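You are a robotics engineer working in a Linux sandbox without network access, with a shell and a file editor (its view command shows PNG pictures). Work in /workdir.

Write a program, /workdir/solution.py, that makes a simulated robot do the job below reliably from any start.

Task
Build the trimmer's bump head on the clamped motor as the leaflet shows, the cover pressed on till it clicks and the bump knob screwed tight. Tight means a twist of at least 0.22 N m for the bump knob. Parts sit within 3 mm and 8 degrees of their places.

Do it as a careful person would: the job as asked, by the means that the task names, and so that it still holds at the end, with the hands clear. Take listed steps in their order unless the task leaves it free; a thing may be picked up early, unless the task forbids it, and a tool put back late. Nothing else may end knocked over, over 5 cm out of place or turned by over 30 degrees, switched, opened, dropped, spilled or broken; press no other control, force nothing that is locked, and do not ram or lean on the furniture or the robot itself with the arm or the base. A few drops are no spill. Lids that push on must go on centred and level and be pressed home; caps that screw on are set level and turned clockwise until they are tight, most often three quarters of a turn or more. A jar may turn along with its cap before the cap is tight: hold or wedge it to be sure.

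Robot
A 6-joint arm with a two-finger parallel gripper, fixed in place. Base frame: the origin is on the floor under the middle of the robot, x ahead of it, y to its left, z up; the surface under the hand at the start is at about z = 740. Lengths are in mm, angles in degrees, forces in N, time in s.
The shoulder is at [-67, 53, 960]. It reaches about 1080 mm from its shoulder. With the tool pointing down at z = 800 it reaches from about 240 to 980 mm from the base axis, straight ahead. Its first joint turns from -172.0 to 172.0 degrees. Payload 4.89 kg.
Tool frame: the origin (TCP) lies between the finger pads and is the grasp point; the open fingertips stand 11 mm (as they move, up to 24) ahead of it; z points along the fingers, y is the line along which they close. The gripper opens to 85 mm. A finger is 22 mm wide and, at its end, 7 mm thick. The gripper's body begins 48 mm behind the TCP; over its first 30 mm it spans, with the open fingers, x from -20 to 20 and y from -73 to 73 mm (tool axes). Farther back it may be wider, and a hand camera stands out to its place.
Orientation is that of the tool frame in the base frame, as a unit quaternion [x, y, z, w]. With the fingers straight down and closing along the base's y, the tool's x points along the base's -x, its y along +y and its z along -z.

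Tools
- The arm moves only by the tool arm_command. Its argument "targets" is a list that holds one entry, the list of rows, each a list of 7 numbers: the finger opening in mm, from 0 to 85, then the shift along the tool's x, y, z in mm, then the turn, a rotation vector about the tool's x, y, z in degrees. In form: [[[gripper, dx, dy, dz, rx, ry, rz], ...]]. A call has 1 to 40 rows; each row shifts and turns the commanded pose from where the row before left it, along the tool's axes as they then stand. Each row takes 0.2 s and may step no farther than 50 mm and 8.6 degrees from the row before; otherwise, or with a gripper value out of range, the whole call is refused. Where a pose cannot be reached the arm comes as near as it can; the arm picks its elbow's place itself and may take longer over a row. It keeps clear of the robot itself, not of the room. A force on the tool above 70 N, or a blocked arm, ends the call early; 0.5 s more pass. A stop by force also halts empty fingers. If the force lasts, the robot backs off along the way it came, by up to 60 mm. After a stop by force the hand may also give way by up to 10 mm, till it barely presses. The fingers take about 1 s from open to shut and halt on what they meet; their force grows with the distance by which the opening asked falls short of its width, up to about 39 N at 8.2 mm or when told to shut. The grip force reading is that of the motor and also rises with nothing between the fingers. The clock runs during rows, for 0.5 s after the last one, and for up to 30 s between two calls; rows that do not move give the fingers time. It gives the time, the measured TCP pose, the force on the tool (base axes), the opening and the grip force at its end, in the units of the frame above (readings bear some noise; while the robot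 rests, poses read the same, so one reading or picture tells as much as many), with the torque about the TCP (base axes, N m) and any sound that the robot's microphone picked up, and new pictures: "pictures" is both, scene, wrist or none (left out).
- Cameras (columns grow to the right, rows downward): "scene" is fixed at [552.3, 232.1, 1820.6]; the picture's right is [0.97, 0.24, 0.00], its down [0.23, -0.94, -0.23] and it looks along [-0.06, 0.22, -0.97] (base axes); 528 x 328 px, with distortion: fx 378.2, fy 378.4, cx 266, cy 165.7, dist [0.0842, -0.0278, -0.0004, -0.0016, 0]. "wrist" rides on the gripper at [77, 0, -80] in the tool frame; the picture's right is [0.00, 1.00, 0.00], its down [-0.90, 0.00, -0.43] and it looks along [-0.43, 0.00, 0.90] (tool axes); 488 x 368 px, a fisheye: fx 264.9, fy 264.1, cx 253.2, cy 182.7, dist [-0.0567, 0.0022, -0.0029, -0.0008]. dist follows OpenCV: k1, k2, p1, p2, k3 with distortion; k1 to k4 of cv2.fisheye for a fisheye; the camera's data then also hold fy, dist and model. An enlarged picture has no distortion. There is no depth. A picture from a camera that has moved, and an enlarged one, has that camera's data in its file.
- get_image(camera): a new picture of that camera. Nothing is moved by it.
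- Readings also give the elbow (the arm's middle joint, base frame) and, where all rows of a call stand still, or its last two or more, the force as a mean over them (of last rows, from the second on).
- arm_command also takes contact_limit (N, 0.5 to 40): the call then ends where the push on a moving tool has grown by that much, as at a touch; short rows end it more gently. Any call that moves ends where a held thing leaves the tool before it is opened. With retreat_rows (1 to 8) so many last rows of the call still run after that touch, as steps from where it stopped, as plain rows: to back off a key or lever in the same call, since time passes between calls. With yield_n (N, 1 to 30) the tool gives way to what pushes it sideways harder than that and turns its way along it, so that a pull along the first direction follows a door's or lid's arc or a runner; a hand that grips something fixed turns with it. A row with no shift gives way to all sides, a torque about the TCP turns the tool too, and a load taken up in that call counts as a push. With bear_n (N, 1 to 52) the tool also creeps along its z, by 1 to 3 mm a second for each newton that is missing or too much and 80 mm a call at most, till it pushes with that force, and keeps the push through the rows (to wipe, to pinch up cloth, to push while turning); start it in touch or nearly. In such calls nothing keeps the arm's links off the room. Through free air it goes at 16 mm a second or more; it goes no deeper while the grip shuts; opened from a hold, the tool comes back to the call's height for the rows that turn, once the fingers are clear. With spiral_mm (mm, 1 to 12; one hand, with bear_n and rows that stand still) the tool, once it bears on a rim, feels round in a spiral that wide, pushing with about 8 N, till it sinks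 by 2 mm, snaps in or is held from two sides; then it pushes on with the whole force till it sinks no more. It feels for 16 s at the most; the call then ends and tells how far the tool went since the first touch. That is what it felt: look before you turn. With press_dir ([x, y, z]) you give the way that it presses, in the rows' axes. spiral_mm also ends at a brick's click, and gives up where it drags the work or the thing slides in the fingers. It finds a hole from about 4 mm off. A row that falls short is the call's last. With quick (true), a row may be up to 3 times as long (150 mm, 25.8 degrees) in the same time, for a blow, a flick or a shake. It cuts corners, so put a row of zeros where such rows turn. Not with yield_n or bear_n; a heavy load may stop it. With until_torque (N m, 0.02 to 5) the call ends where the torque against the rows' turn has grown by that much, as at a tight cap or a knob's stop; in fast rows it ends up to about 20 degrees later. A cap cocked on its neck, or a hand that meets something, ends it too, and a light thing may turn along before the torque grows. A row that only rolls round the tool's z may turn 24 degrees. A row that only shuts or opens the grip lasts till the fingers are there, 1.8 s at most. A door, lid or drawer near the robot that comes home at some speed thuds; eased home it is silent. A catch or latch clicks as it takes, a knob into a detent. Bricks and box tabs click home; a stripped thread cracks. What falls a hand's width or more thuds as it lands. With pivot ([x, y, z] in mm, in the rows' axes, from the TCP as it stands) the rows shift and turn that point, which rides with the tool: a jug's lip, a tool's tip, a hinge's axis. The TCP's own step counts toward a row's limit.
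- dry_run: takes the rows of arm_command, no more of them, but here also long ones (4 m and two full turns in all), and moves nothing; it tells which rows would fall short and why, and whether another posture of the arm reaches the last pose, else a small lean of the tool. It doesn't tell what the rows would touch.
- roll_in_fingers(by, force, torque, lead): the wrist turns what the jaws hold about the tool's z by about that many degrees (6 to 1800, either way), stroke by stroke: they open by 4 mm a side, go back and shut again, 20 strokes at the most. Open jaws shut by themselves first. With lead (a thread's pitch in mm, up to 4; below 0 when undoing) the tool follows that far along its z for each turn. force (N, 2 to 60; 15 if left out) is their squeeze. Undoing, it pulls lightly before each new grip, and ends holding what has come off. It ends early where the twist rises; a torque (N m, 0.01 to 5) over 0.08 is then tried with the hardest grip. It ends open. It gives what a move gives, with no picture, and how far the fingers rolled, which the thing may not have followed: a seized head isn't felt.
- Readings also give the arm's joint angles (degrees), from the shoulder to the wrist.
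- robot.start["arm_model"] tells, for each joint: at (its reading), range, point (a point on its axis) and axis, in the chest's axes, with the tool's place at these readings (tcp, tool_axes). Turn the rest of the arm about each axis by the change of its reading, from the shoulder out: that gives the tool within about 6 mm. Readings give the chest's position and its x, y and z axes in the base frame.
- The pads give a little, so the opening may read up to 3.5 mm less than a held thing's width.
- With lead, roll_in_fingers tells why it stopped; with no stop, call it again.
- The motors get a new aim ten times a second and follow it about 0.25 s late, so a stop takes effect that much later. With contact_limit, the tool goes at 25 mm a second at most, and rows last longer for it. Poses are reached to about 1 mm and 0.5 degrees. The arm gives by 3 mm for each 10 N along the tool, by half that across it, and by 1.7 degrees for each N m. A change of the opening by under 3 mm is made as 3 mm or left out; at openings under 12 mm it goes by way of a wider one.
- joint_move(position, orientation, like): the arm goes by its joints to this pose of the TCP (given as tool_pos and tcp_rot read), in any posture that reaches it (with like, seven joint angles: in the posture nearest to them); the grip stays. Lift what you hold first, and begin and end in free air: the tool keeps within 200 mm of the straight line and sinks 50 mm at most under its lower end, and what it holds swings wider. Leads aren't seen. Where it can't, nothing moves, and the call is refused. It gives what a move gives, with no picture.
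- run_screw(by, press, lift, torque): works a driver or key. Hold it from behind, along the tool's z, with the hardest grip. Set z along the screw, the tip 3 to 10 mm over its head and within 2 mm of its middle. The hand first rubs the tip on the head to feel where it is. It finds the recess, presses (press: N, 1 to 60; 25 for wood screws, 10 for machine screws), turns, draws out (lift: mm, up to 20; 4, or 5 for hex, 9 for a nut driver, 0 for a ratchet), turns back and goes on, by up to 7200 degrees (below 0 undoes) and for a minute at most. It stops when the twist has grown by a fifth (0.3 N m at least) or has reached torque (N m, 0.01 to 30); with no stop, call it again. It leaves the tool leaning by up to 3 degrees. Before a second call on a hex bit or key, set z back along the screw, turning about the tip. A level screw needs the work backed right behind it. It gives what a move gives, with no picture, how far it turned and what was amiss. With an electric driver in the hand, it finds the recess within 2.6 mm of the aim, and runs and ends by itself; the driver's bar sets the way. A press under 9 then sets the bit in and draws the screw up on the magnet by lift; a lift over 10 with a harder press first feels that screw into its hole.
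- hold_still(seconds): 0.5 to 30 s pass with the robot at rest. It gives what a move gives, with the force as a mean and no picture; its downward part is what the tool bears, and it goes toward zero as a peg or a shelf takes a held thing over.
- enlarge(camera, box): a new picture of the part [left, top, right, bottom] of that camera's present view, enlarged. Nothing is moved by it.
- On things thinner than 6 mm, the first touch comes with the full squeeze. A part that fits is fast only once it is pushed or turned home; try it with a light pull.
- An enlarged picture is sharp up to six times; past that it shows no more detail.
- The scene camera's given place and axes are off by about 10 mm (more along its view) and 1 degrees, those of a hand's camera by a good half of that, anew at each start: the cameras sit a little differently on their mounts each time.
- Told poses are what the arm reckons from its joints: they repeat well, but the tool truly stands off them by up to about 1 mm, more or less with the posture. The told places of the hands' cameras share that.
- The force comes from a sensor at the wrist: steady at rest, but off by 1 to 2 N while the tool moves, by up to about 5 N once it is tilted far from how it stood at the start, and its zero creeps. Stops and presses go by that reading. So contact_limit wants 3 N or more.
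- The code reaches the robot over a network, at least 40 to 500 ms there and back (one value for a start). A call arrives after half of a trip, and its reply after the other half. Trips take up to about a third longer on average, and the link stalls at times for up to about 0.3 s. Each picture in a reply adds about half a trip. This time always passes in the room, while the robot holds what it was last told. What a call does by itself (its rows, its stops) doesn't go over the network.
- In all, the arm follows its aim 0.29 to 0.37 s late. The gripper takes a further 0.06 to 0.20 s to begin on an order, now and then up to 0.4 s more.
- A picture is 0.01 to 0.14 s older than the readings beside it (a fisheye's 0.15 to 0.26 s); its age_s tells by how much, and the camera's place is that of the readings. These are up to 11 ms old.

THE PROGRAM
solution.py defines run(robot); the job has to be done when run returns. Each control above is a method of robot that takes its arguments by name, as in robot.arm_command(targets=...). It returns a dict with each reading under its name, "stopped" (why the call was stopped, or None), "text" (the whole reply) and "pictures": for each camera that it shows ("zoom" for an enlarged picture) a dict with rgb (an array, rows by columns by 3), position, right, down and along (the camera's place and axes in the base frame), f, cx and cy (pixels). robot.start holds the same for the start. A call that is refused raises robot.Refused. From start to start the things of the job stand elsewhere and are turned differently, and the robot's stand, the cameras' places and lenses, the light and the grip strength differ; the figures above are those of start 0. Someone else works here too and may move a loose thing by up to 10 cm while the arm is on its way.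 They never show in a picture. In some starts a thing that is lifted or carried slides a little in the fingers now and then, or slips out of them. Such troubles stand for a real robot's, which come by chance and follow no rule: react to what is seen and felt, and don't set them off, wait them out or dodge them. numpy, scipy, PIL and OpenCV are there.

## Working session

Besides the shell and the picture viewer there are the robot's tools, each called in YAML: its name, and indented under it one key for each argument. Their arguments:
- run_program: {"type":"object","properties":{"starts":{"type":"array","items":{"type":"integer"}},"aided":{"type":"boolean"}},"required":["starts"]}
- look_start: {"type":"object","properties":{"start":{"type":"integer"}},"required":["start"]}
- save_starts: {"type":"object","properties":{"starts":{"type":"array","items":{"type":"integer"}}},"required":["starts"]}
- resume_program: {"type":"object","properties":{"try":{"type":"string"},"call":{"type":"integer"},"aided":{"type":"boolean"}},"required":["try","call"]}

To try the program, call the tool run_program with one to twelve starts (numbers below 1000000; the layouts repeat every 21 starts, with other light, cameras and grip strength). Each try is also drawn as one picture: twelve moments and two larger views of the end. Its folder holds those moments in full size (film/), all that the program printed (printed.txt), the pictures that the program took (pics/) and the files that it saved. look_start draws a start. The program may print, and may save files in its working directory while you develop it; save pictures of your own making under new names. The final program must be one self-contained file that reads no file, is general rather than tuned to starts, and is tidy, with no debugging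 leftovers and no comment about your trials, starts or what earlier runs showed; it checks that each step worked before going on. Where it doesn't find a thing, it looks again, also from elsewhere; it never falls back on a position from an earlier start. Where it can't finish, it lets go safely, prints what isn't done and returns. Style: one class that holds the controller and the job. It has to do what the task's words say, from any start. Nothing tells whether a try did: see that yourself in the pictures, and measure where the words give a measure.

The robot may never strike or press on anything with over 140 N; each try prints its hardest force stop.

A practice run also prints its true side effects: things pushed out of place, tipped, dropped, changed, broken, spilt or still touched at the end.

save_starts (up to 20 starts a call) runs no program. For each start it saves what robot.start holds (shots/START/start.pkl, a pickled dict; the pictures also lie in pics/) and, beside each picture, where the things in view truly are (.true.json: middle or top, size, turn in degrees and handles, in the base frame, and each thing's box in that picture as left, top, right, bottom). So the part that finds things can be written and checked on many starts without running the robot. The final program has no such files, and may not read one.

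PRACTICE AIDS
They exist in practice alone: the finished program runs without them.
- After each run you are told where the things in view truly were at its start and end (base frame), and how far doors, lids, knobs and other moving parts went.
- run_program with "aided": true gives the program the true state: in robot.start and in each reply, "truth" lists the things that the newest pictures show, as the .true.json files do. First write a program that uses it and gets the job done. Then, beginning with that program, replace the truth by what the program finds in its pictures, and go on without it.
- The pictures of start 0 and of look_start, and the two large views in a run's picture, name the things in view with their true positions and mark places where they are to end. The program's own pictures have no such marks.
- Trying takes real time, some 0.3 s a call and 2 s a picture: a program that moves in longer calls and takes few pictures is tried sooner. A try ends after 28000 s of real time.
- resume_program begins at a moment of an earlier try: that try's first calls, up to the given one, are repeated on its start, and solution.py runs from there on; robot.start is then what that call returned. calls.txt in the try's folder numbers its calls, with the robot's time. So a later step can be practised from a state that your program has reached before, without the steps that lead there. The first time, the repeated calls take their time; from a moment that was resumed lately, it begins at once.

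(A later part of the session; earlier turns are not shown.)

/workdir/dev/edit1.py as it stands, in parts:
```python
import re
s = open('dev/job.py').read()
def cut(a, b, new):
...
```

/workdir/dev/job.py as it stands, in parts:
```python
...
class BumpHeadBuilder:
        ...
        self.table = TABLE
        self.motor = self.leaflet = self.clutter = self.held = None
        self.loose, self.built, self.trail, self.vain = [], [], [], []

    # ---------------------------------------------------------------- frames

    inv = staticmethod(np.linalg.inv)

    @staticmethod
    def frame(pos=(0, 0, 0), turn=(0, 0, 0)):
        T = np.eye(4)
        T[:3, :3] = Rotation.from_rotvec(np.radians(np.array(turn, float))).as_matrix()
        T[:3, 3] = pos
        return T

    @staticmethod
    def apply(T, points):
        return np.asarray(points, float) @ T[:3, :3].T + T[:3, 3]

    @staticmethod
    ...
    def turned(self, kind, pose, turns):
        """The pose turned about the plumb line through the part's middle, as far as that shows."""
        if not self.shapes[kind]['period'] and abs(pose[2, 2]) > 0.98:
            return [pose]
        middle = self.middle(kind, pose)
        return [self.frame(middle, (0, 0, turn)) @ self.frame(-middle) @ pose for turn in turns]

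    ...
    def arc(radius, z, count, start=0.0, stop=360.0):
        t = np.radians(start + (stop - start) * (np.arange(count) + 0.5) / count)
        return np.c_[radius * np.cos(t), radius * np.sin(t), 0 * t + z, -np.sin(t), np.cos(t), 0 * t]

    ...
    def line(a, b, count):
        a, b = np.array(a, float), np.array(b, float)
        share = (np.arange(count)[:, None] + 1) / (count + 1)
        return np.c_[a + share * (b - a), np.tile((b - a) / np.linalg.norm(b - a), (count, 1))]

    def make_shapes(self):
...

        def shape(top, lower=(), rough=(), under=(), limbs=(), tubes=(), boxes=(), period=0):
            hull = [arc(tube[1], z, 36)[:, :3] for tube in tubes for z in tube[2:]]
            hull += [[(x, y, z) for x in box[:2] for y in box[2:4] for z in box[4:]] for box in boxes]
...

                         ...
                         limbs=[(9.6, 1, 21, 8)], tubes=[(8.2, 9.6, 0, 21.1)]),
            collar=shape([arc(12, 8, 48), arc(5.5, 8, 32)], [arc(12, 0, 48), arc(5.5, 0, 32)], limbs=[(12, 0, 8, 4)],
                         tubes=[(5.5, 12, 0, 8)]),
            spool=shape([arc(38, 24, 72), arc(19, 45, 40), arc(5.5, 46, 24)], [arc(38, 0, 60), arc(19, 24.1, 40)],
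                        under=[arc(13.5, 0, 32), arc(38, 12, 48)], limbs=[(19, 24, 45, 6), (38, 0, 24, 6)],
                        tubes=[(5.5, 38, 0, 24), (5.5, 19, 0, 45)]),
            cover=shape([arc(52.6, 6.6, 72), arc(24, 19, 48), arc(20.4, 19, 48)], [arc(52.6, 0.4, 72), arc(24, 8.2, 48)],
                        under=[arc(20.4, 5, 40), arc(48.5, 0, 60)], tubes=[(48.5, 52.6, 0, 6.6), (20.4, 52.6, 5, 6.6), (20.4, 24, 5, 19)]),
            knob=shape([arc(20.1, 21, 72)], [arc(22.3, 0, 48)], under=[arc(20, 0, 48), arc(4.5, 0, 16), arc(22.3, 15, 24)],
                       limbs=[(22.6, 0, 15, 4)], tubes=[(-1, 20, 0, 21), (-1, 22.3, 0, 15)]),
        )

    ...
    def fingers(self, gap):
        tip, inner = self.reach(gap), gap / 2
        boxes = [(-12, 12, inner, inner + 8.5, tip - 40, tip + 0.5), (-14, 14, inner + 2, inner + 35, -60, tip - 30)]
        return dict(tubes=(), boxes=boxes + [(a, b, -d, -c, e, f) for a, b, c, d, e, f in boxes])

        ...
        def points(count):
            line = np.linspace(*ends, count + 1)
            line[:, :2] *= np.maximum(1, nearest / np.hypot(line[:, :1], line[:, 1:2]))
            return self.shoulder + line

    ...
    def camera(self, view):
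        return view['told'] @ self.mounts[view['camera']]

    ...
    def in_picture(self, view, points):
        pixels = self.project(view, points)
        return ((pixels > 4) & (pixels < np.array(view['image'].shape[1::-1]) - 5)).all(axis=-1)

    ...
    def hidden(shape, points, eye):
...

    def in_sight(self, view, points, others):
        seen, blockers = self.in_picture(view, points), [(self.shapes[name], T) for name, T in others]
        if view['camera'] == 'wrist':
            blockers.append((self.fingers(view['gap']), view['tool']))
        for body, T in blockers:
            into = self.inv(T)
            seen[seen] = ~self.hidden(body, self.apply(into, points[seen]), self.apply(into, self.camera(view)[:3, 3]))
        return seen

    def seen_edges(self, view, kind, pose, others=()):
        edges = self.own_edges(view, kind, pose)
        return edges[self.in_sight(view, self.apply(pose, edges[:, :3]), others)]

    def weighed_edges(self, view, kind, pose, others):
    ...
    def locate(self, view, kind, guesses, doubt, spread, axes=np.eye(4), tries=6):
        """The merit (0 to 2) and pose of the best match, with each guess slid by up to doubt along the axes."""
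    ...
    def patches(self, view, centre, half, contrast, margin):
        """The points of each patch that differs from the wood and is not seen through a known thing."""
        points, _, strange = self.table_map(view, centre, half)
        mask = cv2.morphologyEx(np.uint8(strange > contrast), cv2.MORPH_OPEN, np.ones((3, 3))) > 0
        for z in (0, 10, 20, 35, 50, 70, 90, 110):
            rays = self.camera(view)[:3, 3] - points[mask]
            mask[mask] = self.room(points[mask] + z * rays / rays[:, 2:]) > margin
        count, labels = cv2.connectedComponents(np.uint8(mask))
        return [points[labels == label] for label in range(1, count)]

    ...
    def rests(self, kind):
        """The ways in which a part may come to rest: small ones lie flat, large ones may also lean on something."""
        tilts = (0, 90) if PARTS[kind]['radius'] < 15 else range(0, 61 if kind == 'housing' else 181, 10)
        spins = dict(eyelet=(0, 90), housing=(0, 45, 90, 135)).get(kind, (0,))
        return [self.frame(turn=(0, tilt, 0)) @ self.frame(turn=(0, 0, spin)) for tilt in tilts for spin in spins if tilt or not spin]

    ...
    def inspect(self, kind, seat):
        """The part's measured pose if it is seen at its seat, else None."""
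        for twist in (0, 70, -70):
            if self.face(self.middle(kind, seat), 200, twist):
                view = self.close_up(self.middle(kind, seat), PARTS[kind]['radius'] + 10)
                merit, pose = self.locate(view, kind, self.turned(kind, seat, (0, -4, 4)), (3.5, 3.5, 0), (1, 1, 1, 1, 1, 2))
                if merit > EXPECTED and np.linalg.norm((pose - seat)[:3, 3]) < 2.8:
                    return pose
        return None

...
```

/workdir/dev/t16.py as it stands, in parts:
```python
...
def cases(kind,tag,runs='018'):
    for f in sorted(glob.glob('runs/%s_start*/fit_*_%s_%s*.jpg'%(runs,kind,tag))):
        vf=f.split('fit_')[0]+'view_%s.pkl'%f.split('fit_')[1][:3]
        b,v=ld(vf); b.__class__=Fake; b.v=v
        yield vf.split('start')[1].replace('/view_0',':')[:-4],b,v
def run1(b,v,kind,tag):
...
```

View /workdir/v/a.png

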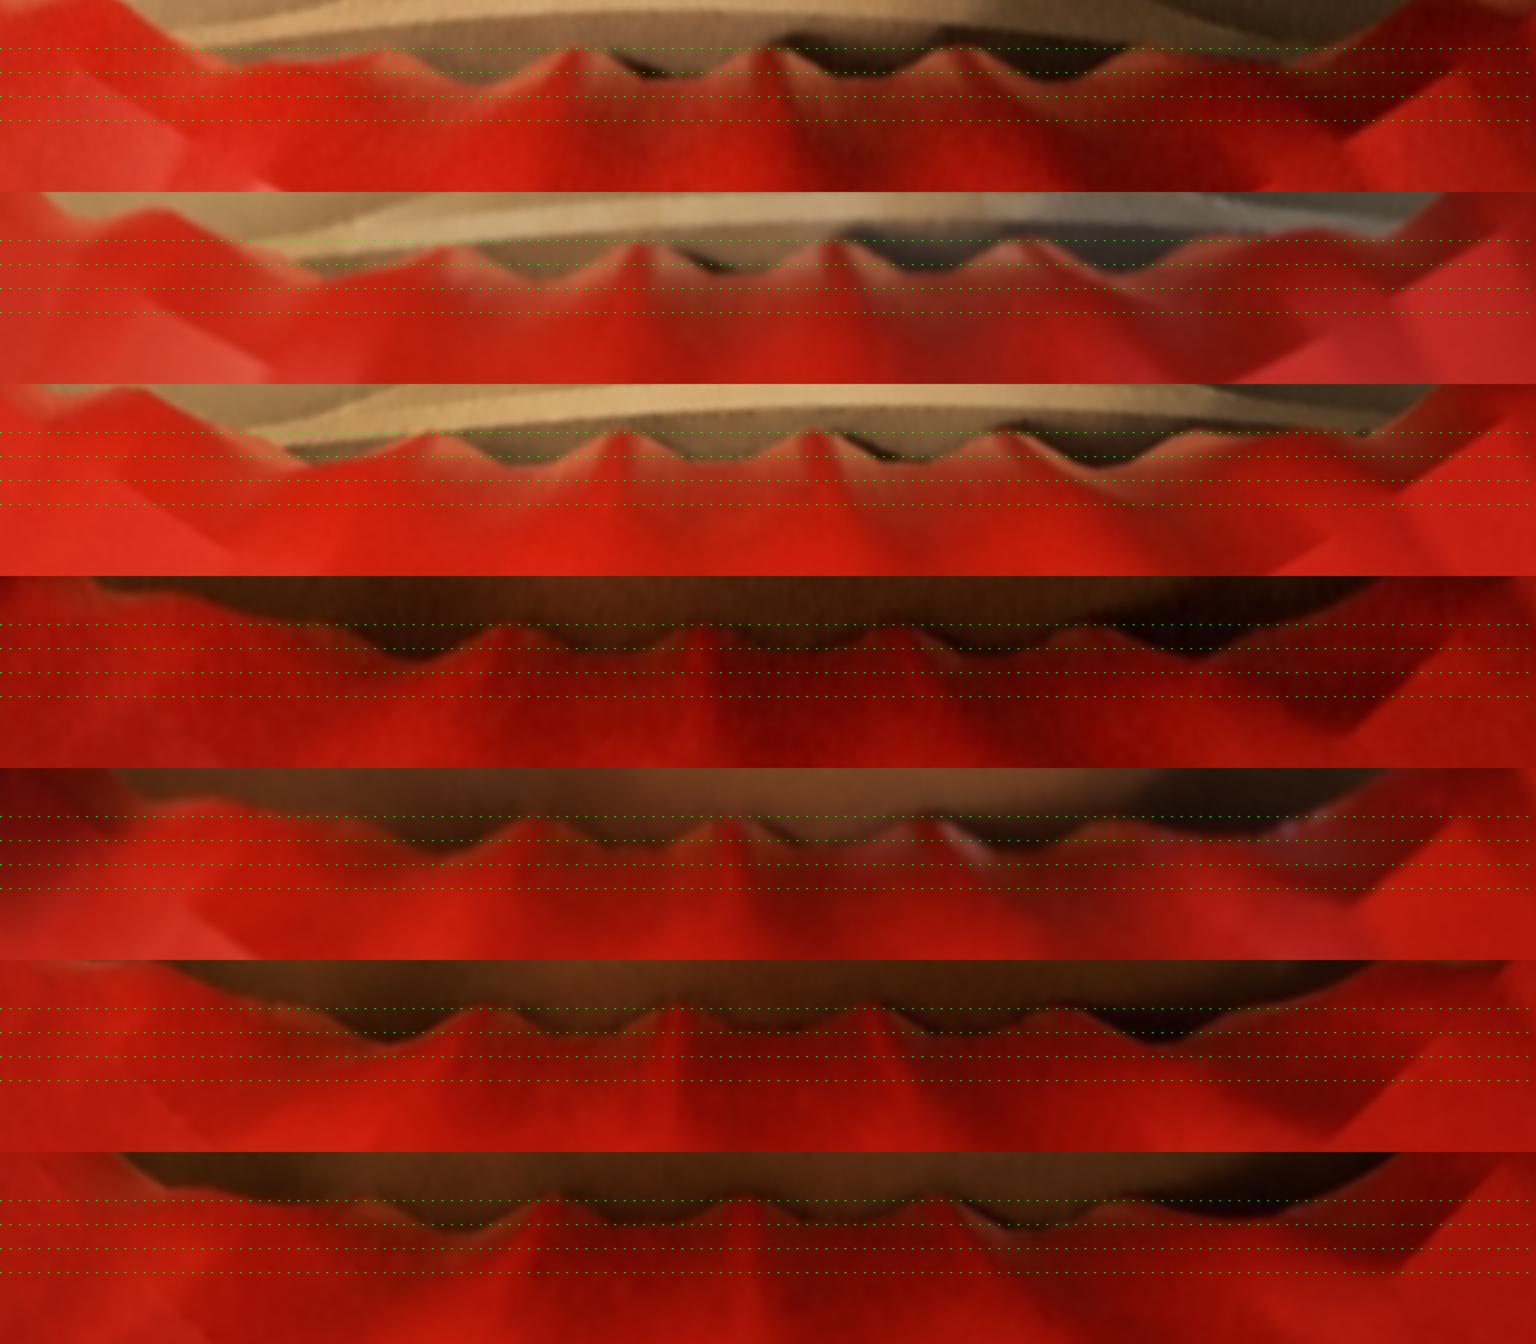

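```bash
cd /workdir && python3 - <<'EOF'
s=open('dev/job.py').read()
def sub(a,b,new):
    global s
    i=s.index(a); j=s.index(b,i); s=s[:i]+new+s[j:]
def rep(a,b):
    global s
    assert s.count(a)==1,(a,s.count(a)); s=s.replace(a,b)
sub("            knob=shape(","        )\n\n    @staticmethod\n    def reach",'''            knob=shape([arc(20.1, 21, 72)], [ribs(24, 2), ribs(24, 15)], under=[arc(21, 0, 48), arc(4.5, 0, 16)],
                       limbs=[(23.4, 2, 15, 3)], tubes=[(-1, 20, 0, 21), (-1, 22.6, 0, 15)], period=30),
''')
rep("        def shape(top,","""        def ribs(radius, z):
            t = np.radians(np.arange(0, 361, 7.5))
            r = radius - 1.3 * np.abs(np.sin(6 * t))
            corners = np.c_[r * np.cos(t), r * np.sin(t), 0 * t + z]
            return np.vstack([line(a, b, 1) for a, b in zip(corners, corners[1:])])

        def shape(top,""")
sub("    def in_sight(","    def seen_edges(",'''    def in_sight(self, view, points, others):
        """Which points are in the picture, hidden neither by the other things nor by the fingers."""
        seen, eye = self.in_picture(view, points), self.camera(view)[:3, 3]
        blockers = [(self.shapes[name], T, points) for name, T in others]
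        if view['camera'] == 'wrist':
            nearer = eye + (points - eye) * np.minimum(1, 150 / np.linalg.norm(points - eye, axis=1, keepdims=True))
            blockers.append((self.fingers(view['gap']), view['tool'], nearer))
        for body, T, starts in blockers:
            into = self.inv(T)
            seen[seen] = ~self.hidden(body, self.apply(into, starts[seen]), self.apply(into, eye))
        return seen

''')
rep("""        for z in (0, 10, 20, 35, 50, 70, 90, 110):
""","""        mask[mask] = self.in_sight(view, points[mask], ())
        for z in (0, 10, 20, 35, 50, 70, 90, 110):
""")
rep("spins = dict(eyelet=(0, 90), housing=(0, 45, 90, 135))","spins = dict(eyelet=(0, 90), knob=(0, 15), housing=(0, 45, 90, 135))")
rep("self.turned(kind, seat, (0, -4, 4)), (3.5, 3.5, 0)","self.turned(kind, seat, range(-15, 16, 3)), (3.5, 3.5, 0)")
open('dev/job.py','w').write(s)
EOF
cat > dev/t22.py <<'EOF'
from t16 import *
cv2.setNumThreads(1)
C=[(n,b,v,'inspect') for n,b,v in list(cases('knob','inspect'))[::2]]+[(n,b,v,'sight') for n,b,v in list(cases('knob','sight'))[::2]]
P0=[run1(b,v,'knob',t)[1] for n,b,v,t in C]
def ribs(b,radius,z,d):
    t = np.radians(np.arange(0, 361, 7.5)); r = radius - d * np.abs(np.sin(6 * t))
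    c = np.c_[r * np.cos(t), r * np.sin(t), 0 * t + z]
    return np.vstack([b.line(a, e, 1) for a, e in zip(c, c[1:])])
def score(rt,zt,r1,z1,r2,z2,d,rl,keep):
    ms=[]
    for (n,b,v,t),P in zip(C,P0):
        s=b.shapes['knob']; up=ribs(b,r2,z2,d)
        s['edges']=np.vstack([b.arc(rt,zt,72),ribs(b,r1,z1,d)]+([up] if keep>0 else [])); s['limbs']=[(rl,z1,z2,3)]
        s['tubes']=[(-1,20,0,zt),(-1,min(r1,r2)-d-0.1,0,z2)]
        ms.append(b.locate(v,'knob',b.turned('knob',P,range(-15,15,3)),(2,2,0),(2,2,0,0,0,4),tries=3)[0])
    return np.mean(ms),np.sort(ms)[:3]
for keep in (1,0):
  p=[20.1,21,24,2,24,15,1.3,23.4,keep]; st=[0.15,0.4,0.25,0.7,0.3,1,0.25,0.4]
  best=score(*p); print(p,best)
  for it in range(3):
    for i in range(8):
        for d in (-1,1):
            q=list(p); q[i]=round(q[i]+d*st[i],2); s=score(*q)
            if s[0]>best[0]+0.003: p,best=q,s; break
    print(p,round(best[0],3),np.round(best[1]*100),flush=True)
EOF
export OMP_NUM_THREADS=1 OPENBLAS_NUM_THREADS=1; time timeout 570 python3 dev/t22.py
```

```text
[20.1, 21, 24, 2, 24, 15, 1.3, 23.4, 1] (np.float64(1.2655190975050996), array([1.2, 1.2, 1.2]))
[20.1, 21.4, 24, 2, 24.3, 15, 1.55, 23.8, 1] 1.339 [121. 123. 125.]
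[20.1, 21.4, 24, 2, 24.3, 15, 1.55, 23.8, 1] 1.339 [121. 123. 125.]
[20.1, 21.4, 24, 2, 24.3, 15, 1.55, 23.8, 1] 1.339 [121. 123. 125.]
[20.1, 21, 24, 2, 24, 15, 1.3, 23.4, 0] (np.float64(1.3801328170150517), array([1.3, 1.3, 1.3]))
[20.1, 21.4, 24, 2, 24, 15, 1.55, 23.8, 0] 1.438 [133. 135. 138.]
[20.1, 21.4, 24, 2, 24, 15, 1.55, 23.8, 0] 1.438 [133. 135. 138.]
[20.1, 21.4, 24, 2, 24, 15, 1.55, 23.8, 0] 1.438 [133. 135. 138.]
real	2m44.842s
user	2m40.876s
sys	0m0.136s
```

```bash
cd /workdir; ls; ls dev; wc -l dev/job.py; sed -n 1,420p dev/job.py
```

```text
dev
mont.py
pics
runs
shots
solution.py
start0
v
base.py
core.py
core2.py
dbg.py
dbg2.py
dbg3.py
drop.py
e1.py
e2.py
e3.py
e4.py
e5.py
e6.py
edit1.py
ex.py
fit0.py
fit1.py
fit2.py
fit3.py
fit4.py
job.py
job_v1.py
job_v2.py
job_v3.py
job_v4.py
loc.py
mfit.py
motors.pkl
notes.py
off.py
r1.py
r2.py
r3.py
r4.py
raw.py
seg.sh
summ.py
summ2.py
t1.py
t10.py
t11.py
t12.py
t13.py
t14.py
t15.py
t16.py
t17.py
t18.py
t19.py
t2.py
t20.py
t21.py
t22.py
t3.py
t4.py
t5.py
t6.py
t7.py
t8.py
t9.py
x1.pkl
x2.pkl
1189 dev/job.py
"""Builds the trimmer's bump head on the clamped motor.

Lengths are in mm and angles in degrees. Poses are 4 x 4 matrices in the base frame. A part's own frame has its
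origin in the middle of its underside; the motor's lies on the table under the shaft, with y along the pole.
"""
from contextlib import suppress
from itertools import product

import cv2
import numpy as np
from scipy.spatial import cKDTree
from scipy.spatial.distance import cdist
from scipy.spatial.transform import Rotation

TABLE = 740.0
SHAFT_TIP = 117.0
TALLEST_PART, BOX_HEIGHT = 46.0, 80.0
TRAVEL = TABLE + SHAFT_TIP + 40.0
FINGER_REACH = ([0, 15, 25, 35, 45, 55, 70, 85], [24.3, 24.3, 24.0, 23.0, 21.8, 20.2, 16.3, 11.0])
WRIST_BACK, WRIST_LINK, WRIST_SIDE, WRIST_RADIUS, ARM_REACH = 242.0, 100.0, 134.0, 62.0, 806.0
ELBOW_ROOM = 510.0
KNOB_TORQUE, KNOB_PITCH = 0.33, 1.25
# merit that a match needs where a part should be, where it merely may be, and to end the search for a better one
EXPECTED, UNEXPECTED, CERTAIN = 0.85, 1.05, 1.5

# tips: height of the fingertips on the part; width: opening that holds it; wide: opening on the way to it;
# tint: the way in which its red, green and blue differ from the table's
PARTS = dict(
    cover=dict(radius=52.6, height=19.0, tips=9.5, width=49.0, wide=62.0, tint=(1, 1, 1)),
    housing=dict(radius=47.5, height=36.0, tips=23.0, width=5.2, wide=20.0, tint=(-1, -1, 0)),
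    spool=dict(radius=38.0, height=46.0, tips=27.0, width=36.8, wide=52.0, tint=(-1, -1, 0)),
    knob=dict(radius=23.0, height=25.0, tips=4.0, width=45.8, wide=58.0, tint=(1, -1, 0)),
    eyelet=dict(radius=10.5, height=16.5, tips=7.0, width=12.0, wide=24.0, tint=(0, 0, 0)),
    collar=dict(radius=12.0, height=8.0, tips=1.5, width=23.9, wide=36.0, tint=(0, 1, -1)),
    spring=dict(radius=9.6, height=21.5, tips=8.0, width=19.6, wide=32.0, tint=(0, -1, 1)),
)
# the height on a part, and the width, at which it is taken when it has fallen over
FALLEN = dict(spool=(11.0, 75.5), knob=(9.0, 45.8), eyelet=(10.0, 12.0), collar=(4.5, 23.9), spring=(12.0, 19.6))
# the leaflet's order, with each part's place in the motor's frame
STEPS = [('housing', (0, 0, 50)), ('eyelet', (45.3, 0, 61)), ('eyelet', (-45.3, 0, 61)), ('spring', (0, 0, 59)),
         ('collar', (0, 0, 81)), ('spool', (0, 0, 55)), ('cover', (0, 0, 80)), ('knob', (0, 0, 101))]


class BumpHeadBuilder:
    def __init__(self, robot):
        self.robot = robot
        self.state = start = robot.start
        self.opening = 85.0
        self.shapes = self.make_shapes()
        self.fisheye = start['pictures']['wrist']
        self.lens = self.inv(self.tool) @ self.camera_frame(self.fisheye)
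        self.mounts = dict(wrist=np.eye(4), scene=np.eye(4))
        self.shoulder = np.add(start['chest position'], start['arm_model']['point'][0])
        self.table = TABLE
        self.motor = self.leaflet = self.clutter = self.held = None
        self.loose, self.built, self.trail, self.vain = [], [], [], []

    # ---------------------------------------------------------------- frames

    inv = staticmethod(np.linalg.inv)

    @staticmethod
    def frame(pos=(0, 0, 0), turn=(0, 0, 0)):
        T = np.eye(4)
        T[:3, :3] = Rotation.from_rotvec(np.radians(np.array(turn, float))).as_matrix()
        T[:3, 3] = pos
        return T

    @staticmethod
    def apply(T, points):
        return np.asarray(points, float) @ T[:3, :3].T + T[:3, 3]

    @staticmethod
    def turn_of(T):
        return np.degrees(Rotation.from_matrix(T[:3, :3]).as_rotvec())

    @staticmethod
    def wrap(angle, period=360.0):
        return (angle + period / 2) % period - period / 2

    @staticmethod
    def apart(A, B):
        return float(np.hypot(*(A - B)[:2, 3]))

    @staticmethod
    def tilt_of(axis):
        """The rotation vector that takes straight up to this axis."""
        side = np.hypot(axis[0], axis[1])
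        return np.degrees(np.arctan2(side, axis[2])) * np.array([-axis[1], axis[0], 0]) / (side + 1e-12)

    def yaw_of(self, T):
        return np.degrees(np.arctan2(T[1, 0], T[0, 0]))

    def bearing(self, point):
        return np.degrees(np.arctan2(point[1] - self.shoulder[1], point[0] - self.shoulder[0]))

    def upright(self, point, heading):
        return self.frame(point, (0, 0, heading)) @ self.frame(turn=(0, 180, 0))

    def raised(self, T, height):
        return self.frame((0, 0, height)) @ T

    def along(self, T, way, height):
        return self.frame(way * height / way[2]) @ T

    def middle(self, kind, pose):
        return self.apply(pose, (0, 0, PARTS[kind]['height'] / 2))

    def hull(self, kind, pose):
        return self.apply(pose, self.shapes[kind]['hull'])

    def resting(self, kind, place, pose):
        """The pose moved so that the part, turned as it is, lies with its middle over the place."""
        return self.frame(np.subtract(place, (*self.middle(kind, pose)[:2], self.hull(kind, pose)[:, 2].min()))) @ pose

    def turned(self, kind, pose, turns):
        """The pose turned about the plumb line through the part's middle, as far as that shows."""
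        if not self.shapes[kind]['period'] and abs(pose[2, 2]) > 0.98:
            return [pose]
        middle = self.middle(kind, pose)
        return [self.frame(middle, (0, 0, turn)) @ self.frame(-middle) @ pose for turn in turns]

    def twist(self, T):
        """How far a tool pose is turned about its own axis from facing away from the robot."""
        level = self.frame(turn=-self.tilt_of(-T[:3, 2])) @ T
        return self.wrap(self.yaw_of(level) + 180 - self.bearing(T[:3, 3]))

    @property
    def tool(self):
        T = self.frame(self.state['tool_pos'])
        T[:3, :3] = Rotation.from_quat(self.state['tcp_rot']).as_matrix()
        return T

    # ---------------------------------------------------------------- shapes

    @staticmethod
    def arc(radius, z, count, start=0.0, stop=360.0):
        t = np.radians(start + (stop - start) * (np.arange(count) + 0.5) / count)
        return np.c_[radius * np.cos(t), radius * np.sin(t), 0 * t + z, -np.sin(t), np.cos(t), 0 * t]

    @staticmethod
    def line(a, b, count):
        a, b = np.array(a, float), np.array(b, float)
        share = (np.arange(count)[:, None] + 1) / (count + 1)
        return np.c_[a + share * (b - a), np.tile((b - a) / np.linalg.norm(b - a), (count, 1))]

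    def make_shapes(self):
        """Edge points with their tangents, and solids (tubes and boxes), of everything that is looked for."""
        arc, line = self.arc, self.line

        def mirrored(*edges):
            return np.vstack([np.vstack(edges) * np.tile((x, y, 1), 2) for x in (1, -1) for y in (1, -1)])

        def rectangle(x, y, z, count):
            return mirrored(line((0, y, z), (x, y, z), count), line((x, 0, z), (x, y, z), count))

        def ribs(radius, z):
            t = np.radians(np.arange(0, 361, 7.5))
            r = radius - 1.3 * np.abs(np.sin(6 * t))
            corners = np.c_[r * np.cos(t), r * np.sin(t), 0 * t + z]
            return np.vstack([line(a, b, 1) for a, b in zip(corners, corners[1:])])

        def shape(top, lower=(), rough=(), under=(), limbs=(), tubes=(), boxes=(), period=0):
            hull = [arc(tube[1], z, 36)[:, :3] for tube in tubes for z in tube[2:]]
            hull += [[(x, y, z) for x in box[:2] for y in box[2:4] for z in box[4:]] for box in boxes]
            return dict(outline=np.vstack([*top, *rough]), edges=np.vstack([*top, *lower]), under=under,
                        hull=np.vstack(hull), limbs=limbs, tubes=tubes, boxes=boxes, period=period)

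        slant = np.tan(np.radians(30))
        return dict(
            motor=shape([rectangle(69.7, 49.6, 4.1, 18)],
                        [rectangle(7, 5.25, 57.2, 3), arc(4.97, 95.1, 20), arc(3.96, 115.3, 24), arc(2.96, 117, 20)],
                        rough=[arc(38, 24, 60, 115, 425)] + [line((x, 45, 28), (x, 150, 28), 30) for x in (-13, 13)],
                        limbs=[(4.97, 60, 94, 14), (3.92, 97, 114, 8)],
                        tubes=[(-1, 37, 0, 43), (-1, 30, 0, 49), (-1, 4.97, 0, 95.1), (-1, 3.92, 0, 115.3), (-1, 2.96, 0, 117)],
                        boxes=[(-69.7, 69.7, -49.6, 49.6, 0, 4.1), (-7, 7, -5.25, 5.25, 0, 57.2), (-14, 14, 0, 150, 12, 42),
                               (-24, 24, 110, 142, 0, 32)], period=360),
            leaflet=shape([line((-210, 0, 1), (210, 0, 1), 60)]
                          + [line((x, z * slant - 12, z), (x, z * slant + 12, z), 5) for x in (-210, 210) for z in (20, 55, 90, 125)],
                          boxes=[(-212, 212, z * slant - 2, 195, 0, z + 10) for z in range(0, 260, 10)], period=360),
            housing=shape([mirrored(arc(47.5, 36, 16, 19, 90), arc(44, 36, 16, 19, 90),
                                    line((43.6, 6.2, 36), (47, 6.2, 36), 3), line((47, 6.2, 36), (47, 13, 36), 4)),
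                           arc(12.5, 9, 28), rectangle(7.45, 5.7, 9, 4)],
                          [arc(47.5, 0, 48), mirrored(*[line((x, 6.2, 12), (x, 6.2, 36), 6) for x in (43.6, 47)])],
                          tubes=[(-1, 47.5, 0, 3), (-1, 12.5, 0, 9), (44, 47.5, 0, 36)], period=180),
            eyelet=shape([mirrored(line((6, 0, 16.5), (6, 8.5, 16.5), 7), line((2.5, 8.5, 16.5), (6, 8.5, 16.5), 4),
                                   line((2.5, 5.4, 16.5), (2.5, 8.5, 16.5), 3), line((0, 5.4, 16.5), (2.5, 5.4, 16.5), 2))],
                         [mirrored(line((6, 8.5, 0), (6, 8.5, 16.5), 8), line((2.5, 8.5, 0), (2.5, 8.5, 16.5), 8),
                                   line((6, 0, 0), (6, 8.5, 0), 3), line((2.5, 8.5, 0), (6, 8.5, 0), 3))],
                         boxes=[(-6, -2.5, -8.5, 8.5, 0, 16.5), (2.5, 6, -8.5, 8.5, 0, 16.5), (-3, 3, -5.4, 5.4, 0, 16.5)],
                         period=180),
            spring=shape([arc(9.6, 21.1, 40), arc(8.2, 21.1, 40)], [arc(9.6, 0.4, 40)], under=[arc(9.6, z, 24) for z in (5, 9, 13, 17)],
                         limbs=[(9.6, 1, 21, 8)], tubes=[(8.2, 9.6, 0, 21.1)]),
            collar=shape([arc(12, 8, 48), arc(5.5, 8, 32)], [arc(12, 0, 48), arc(5.5, 0, 32)], limbs=[(12, 0, 8, 4)],
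                         tubes=[(5.5, 12, 0, 8)]),
            spool=shape([arc(38, 24, 72), arc(19, 45, 40), arc(5.5, 46, 24)], [arc(38, 0, 60), arc(19, 24.1, 40)],
                        under=[arc(13.5, 0, 32), arc(38, 12, 48)], limbs=[(19, 24, 45, 6), (38, 0, 24, 6)],
                        tubes=[(5.5, 38, 0, 24), (5.5, 19, 0, 45)]),
            cover=shape([arc(52.6, 6.6, 72), arc(24, 19, 48), arc(20.4, 19, 48)], [arc(52.6, 0.4, 72), arc(24, 8.2, 48)],
                        under=[arc(20.4, 5, 40), arc(48.5, 0, 60)], tubes=[(48.5, 52.6, 0, 6.6), (20.4, 52.6, 5, 6.6), (20.4, 24, 5, 19)]),
            knob=shape([arc(20.1, 21, 72)], [ribs(24, 2), ribs(24, 15)], under=[arc(21, 0, 48), arc(4.5, 0, 16)],
                       limbs=[(23.4, 2, 15, 3)], tubes=[(-1, 20, 0, 21), (-1, 22.6, 0, 15)], period=30),
        )

    @staticmethod
    def reach(gap):
        """How far the fingertips stand ahead of the TCP."""
        return float(np.interp(gap, *FINGER_REACH))

    def fingers(self, gap):
        tip, inner = self.reach(gap), gap / 2
        boxes = [(-12, 12, inner, inner + 8.5, tip - 40, tip + 0.5), (-14, 14, inner + 2, inner + 35, -60, tip - 30)]
        return dict(tubes=(), boxes=boxes + [(a, b, -d, -c, e, f) for a, b, c, d, e, f in boxes])

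    def hand_points(self, gap):
        """Points on the fingers, the gripper's body and its camera, in the tool's frame."""
        tip, inner = self.reach(gap), gap / 2
        slabs = [(-x, x, side * inner, side * (inner + y), tip - back) for side in (-1, 1)
                 for back, x, y in ((0, 11, 7), (18, 11, 8), (34, 11, 15), (42, 14, 25), (50, 20, 31))]
        slabs += [(-20, 20, -54 - inner / 2.2, 54 + inner / 2.2, -48), (-20, 20, -61 - inner / 3.5, 61 + inner / 3.5, -62),
                  (-38, 38, -45, 45, -76), (55, 100, -25, 25, -66), (40, 110, -25, 25, -90), (-48, 48, -48, 48, -150)]
        return np.array([(x, y, z) for x0, x1, y0, y1, z in slabs for pitch in [4 if z > -10 else 9]
                         for x in np.linspace(x0, x1, int((x1 - x0) / pitch) + 2)
                         for y in np.linspace(y0, y1, int(abs(y1 - y0) / pitch) + 2)])

    # ---------------------------------------------------------------- room and reach

    def things(self, without=None):
        fixed = [(kind, pose) for kind, pose in (('motor', self.motor), ('leaflet', self.leaflet)) if pose is not None]
        return fixed + [(part['kind'], part['pose']) for part in self.built + self.loose if part is not without]

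    def head(self):
        return [('motor', self.motor)] + [(part['kind'], part['pose']) for part in self.built]

    def room(self, points, without=None):
        """The distance of each point from the nearest known thing; only the housing counts as hollow."""
        room = np.full(len(points), 200.0)
        for kind, pose in self.things(without):
            x, y, z = self.apply(self.inv(pose), points).T
            r = np.hypot(x, y)
            for inner, outer, _, top in self.shapes[kind]['tubes']:
                room = np.minimum(room, np.max([inner - r if inner > 30 else -z, r - outer, z - top, -z], axis=0))
            for x0, x1, y0, y1, _, top in self.shapes[kind]['boxes']:
                room = np.minimum(room, np.max([x0 - x, x - x1, y0 - y, y - y1, z - top, -z], axis=0))
        if self.clutter is not None:
            beside = self.clutter.query(points[:, :2], distance_upper_bound=200)[0] - 8
            room = np.minimum(room, np.maximum(beside, points[:, 2] - TABLE - BOX_HEIGHT))
        return room

    def wrist(self, T):
        """The wrist's three joints for a tool pose, and how far the arm has to stretch to the first of them."""
        last = T[:3, 3] - WRIST_BACK * T[:3, 2]
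        angle = np.radians(self.bearing(last)) - np.arcsin(min(1.0, WRIST_SIDE / np.hypot(*(last - self.shoulder)[:2])))
        side = np.array([-np.sin(angle), np.cos(angle), 0])
        link = np.cross(T[:3, 2], side)
        middle = last - WRIST_LINK * link / np.linalg.norm(link)
        first = middle - WRIST_SIDE * side
        return np.array([first, middle, last]), np.linalg.norm(first - self.shoulder)

    def reachable(self, T, hand):
        """Whether the arm can take this pose and rise from it, with hand and wrist off the table."""
        joints, stretch = self.wrist(T)
        stretch = max(stretch, self.wrist(self.raised(T, max(0.0, TRAVEL - T[2, 3])))[1])
        if stretch > ARM_REACH or joints[:, 2].min() < TABLE + WRIST_RADIUS + 12 or abs(self.twist(T)) > 140:
            return False
        return bool((self.apply(T, hand)[:, 2] > self.table + np.where(hand[:, 2] > 0, 0.5, 7.0)).all())

    def clearance(self, T, hand, without=None):
        room = self.room(np.vstack([self.wrist(T)[0], self.apply(T, hand)]), without)
        return min(room[:3].min() - WRIST_RADIUS, room[3:].min())

    # ---------------------------------------------------------------- motion

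    def send(self, rows, **options):
        rows = [[self.opening] + [float(v) for v in row] for row in rows]
        for first in range(0, len(rows), 40):
            self.state = self.robot.arm_command(targets=[rows[first:first + 40]], **options)
            if self.held and not self.holding():
                self.trail.append((self.tool @ self.held['in_hand'])[:3, 3])
                self.held = None
                raise InterruptedError('the part slipped out of the fingers')
            if self.state['stopped']:
                break
        return self.state['stopped']

    def path(self, start, goal, step=40.0):
        """Poses on the direct way, kept off the robot's body and turning so that the last joint stays in its range."""
        ends = np.array([start[:3, 3], goal[:3, 3]]) - self.shoulder
        nearest = min(ELBOW_ROOM, *np.hypot(ends[:, 0], ends[:, 1]))

        def points(count):
            line = np.linspace(*ends, count + 1)
            line[:, :2] *= np.maximum(1, nearest / np.hypot(line[:, :1], line[:, 1:2]))
            return self.shoulder + line

        tilts = [self.tilt_of(-T[:3, 2]) for T in (start, goal)]
        heading = self.bearing(start[:3, 3]) + self.twist(start)
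        spin = self.twist(goal) - self.twist(start) + self.wrap(self.bearing(goal[:3, 3]) - self.bearing(start[:3, 3]))
        length = 40 * np.linalg.norm(np.diff(points(40), axis=0), axis=1).max()
        count = int(max(length / step, (abs(spin) + np.linalg.norm(tilts[1] - tilts[0])) / 8.2)) + 1
        return [self.frame(point, tilts[0] + share * (tilts[1] - tilts[0])) @ self.upright((0, 0, 0), heading + share * spin)
                for point, share in zip(points(count), np.linspace(0, 1, count + 1))]

    def follow(self, path, **options):
        steps = [self.inv(a) @ b for a, b in zip(path, path[1:])]
        return self.send([[*s[:3, 3], *self.turn_of(s)] for s in steps], **options)

    def move(self, goal, step=40.0, **options):
        return self.follow(self.path(self.tool, goal, step), **options)

    def lift(self, height, step=40.0, **options):
        return self.move(self.raised(self.tool, height), step, **options)

    def route(self, goal):
        """Poses up from here and over everything that stands between here and the goal; loads go slowly and low."""
        points, step = self.hand_points(self.state['finger_gap']), 40.0
        if self.held:
            points, step = np.vstack([points, self.hull(self.held['kind'], self.held['in_hand'])]), 20.0
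        path, heights = self.path(self.tool, goal, step), []
        for T in path:
            T = self.raised(T, TABLE + TALLEST_PART + 10 - self.apply(T, points)[:, 2].min() if self.held else TRAVEL - T[2, 3])
            rise = next((rise for rise in range(0, 250, 10) if self.clearance(self.raised(T, rise), points) > 12), 250)
            heights.append(T[2, 3] + rise)
        heights[0], heights[-1] = max(heights[0], self.tool[2, 3]), max(heights[-1], goal[2, 3])
        rows = np.arange(len(path))
        heights = np.max(heights - 20.0 * np.abs(rows - rows[:, None]), axis=1)
        path = [self.raised(T, height - T[2, 3]) for T, height in zip(path, heights)]
        return self.path(self.tool, path[0], step) + path

    def travel(self, goal, **options):
        if self.apart(self.tool, goal) > 25 or np.linalg.norm(self.turn_of(self.inv(self.tool) @ goal)) > 20:
            self.follow(self.route(goal))
        for _ in range(3):
            if np.linalg.norm((self.tool - goal)[:3, 3]) < 1.5 and np.linalg.norm(self.turn_of(self.inv(self.tool) @ goal)) < 1:
                return
            if self.move(goal, 25.0, **options):
                break
        if np.linalg.norm((self.tool - goal)[:3, 3]) > 5:
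            raise InterruptedError('the arm did not get where it was sent')

    def settle(self, goal):
        """Homes in on the goal; the small hops carry the joints through their dead band."""
        for attempt in range(7):
            self.move(self.raised(goal, 1.2 * (attempt % 2)))
            if self.apart(self.tool, goal) < 0.25 + 0.03 * attempt:
                break

    def jaws(self, opening):
        if opening != self.opening:
            self.opening = float(opening)
            self.send([[0] * 6])
        return self.state['finger_gap']

    def twist_felt(self):
        self.state = self.robot.hold_still(seconds=0.5)
        return self.state['torque'][2]

    # ---------------------------------------------------------------- pictures

    @staticmethod
    def camera_frame(picture):
        T = np.eye(4)
        T[:3, :3] = Rotation.from_matrix(np.array([picture['right'], picture['down'], picture['along']]).T).as_matrix()
        T[:3, 3] = picture['position']
        return T

    def make_view(self, picture, camera):
        return dict(image=cv2.GaussianBlur(np.asarray(picture['rgb'], np.float32), (0, 0), 0.7), camera=camera,
                    told=self.camera_frame(picture), f=picture['f'], centre=np.array([picture['cx'], picture['cy']]),
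                    tool=self.tool, gap=self.state['finger_gap'])

    def camera(self, view):
        return view['told'] @ self.mounts[view['camera']]

    def project(self, view, points):
        q = self.apply(self.inv(self.camera(view)), points)
        return view['centre'] + view['f'] * q[..., :2] / np.maximum(q[..., 2:], 1.0)

    def in_picture(self, view, points):
        pixels = self.project(view, points)
        return ((pixels > 4) & (pixels < np.array(view['image'].shape[1::-1]) - 5)).all(axis=-1)

    def close_up(self, point, radius):
        """An enlarged picture from the hand's camera that holds a ball of this radius round the point."""
        lens = self.fisheye
        q = self.apply(self.inv(self.tool @ self.lens @ self.mounts['wrist']), point)
        angle = np.arctan2(np.hypot(*q[:2]), q[2])
        out = lens['f'] * angle * (1 + lens['dist'][0] * angle ** 2)
        pixel = (lens['cx'], lens['cy']) + out * q[:2] / (np.hypot(*q[:2]) + 1e-9)
        half = np.clip(lens['f'] * np.arctan(radius / np.linalg.norm(q)), 40, 180)
        pixel = np.clip(pixel, half, np.array(lens['rgb'].shape[1::-1]) - half)
        box = [int(round(v)) for v in (*(pixel - half), *(pixel + half))]
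        return self.make_view(self.robot.enlarge(camera='wrist', box=box)['pictures']['zoom'], 'wrist')

    def overview(self, zoom=4):
        """The scene camera's whole view, pieced together from enlarged tiles."""
        scene = self.robot.start['pictures']['scene']
        height, width = scene['rgb'].shape[:2]
        whole = dict(scene, f=zoom * scene['f'], cx=zoom * scene['cx'], cy=zoom * scene['cy'],
                     rgb=np.zeros((zoom * height, zoom * width, 3), np.uint8))
        wide, high = 1.06 * width / zoom, 1.06 * height / zoom
        for left in np.linspace(0, width - wide, zoom):
            for top in np.linspace(0, height - high, zoom):
                box = [int(round(v)) for v in (left, top, left + wide, top + high)]
                tile = self.robot.enlarge(camera='scene', box=box)['pictures']['zoom']
                scale = whole['f'] / tile['f']
                warp = np.array([[scale, 0, whole['cx'] - scale * tile['cx']], [0, scale, whole['cy'] - scale * tile['cy']]])
                cv2.warpAffine(np.asarray(tile['rgb'], np.uint8), warp, (zoom * width, zoom * height), whole['rgb'],
                               borderMode=cv2.BORDER_TRANSPARENT)
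        return self.make_view(whole, 'scene')

    def look_pose(self, point, twist, distance, lean=0.0):
        T = self.upright((0, 0, 0), self.bearing(point) + twist) @ self.frame(turn=(0, lean, 0))
        T[:3, 3] = np.asarray(point) - self.apply(T @ self.lens, (0, 0, distance))
        return T

    def face(self, point, distance, twist=0.0):
        """Points the hand's camera at the point, from the first pose near the wanted one that the arm can safely take."""
        hand = self.hand_points(85)
        for turn in (0, 40, -40, 90, -90):
```

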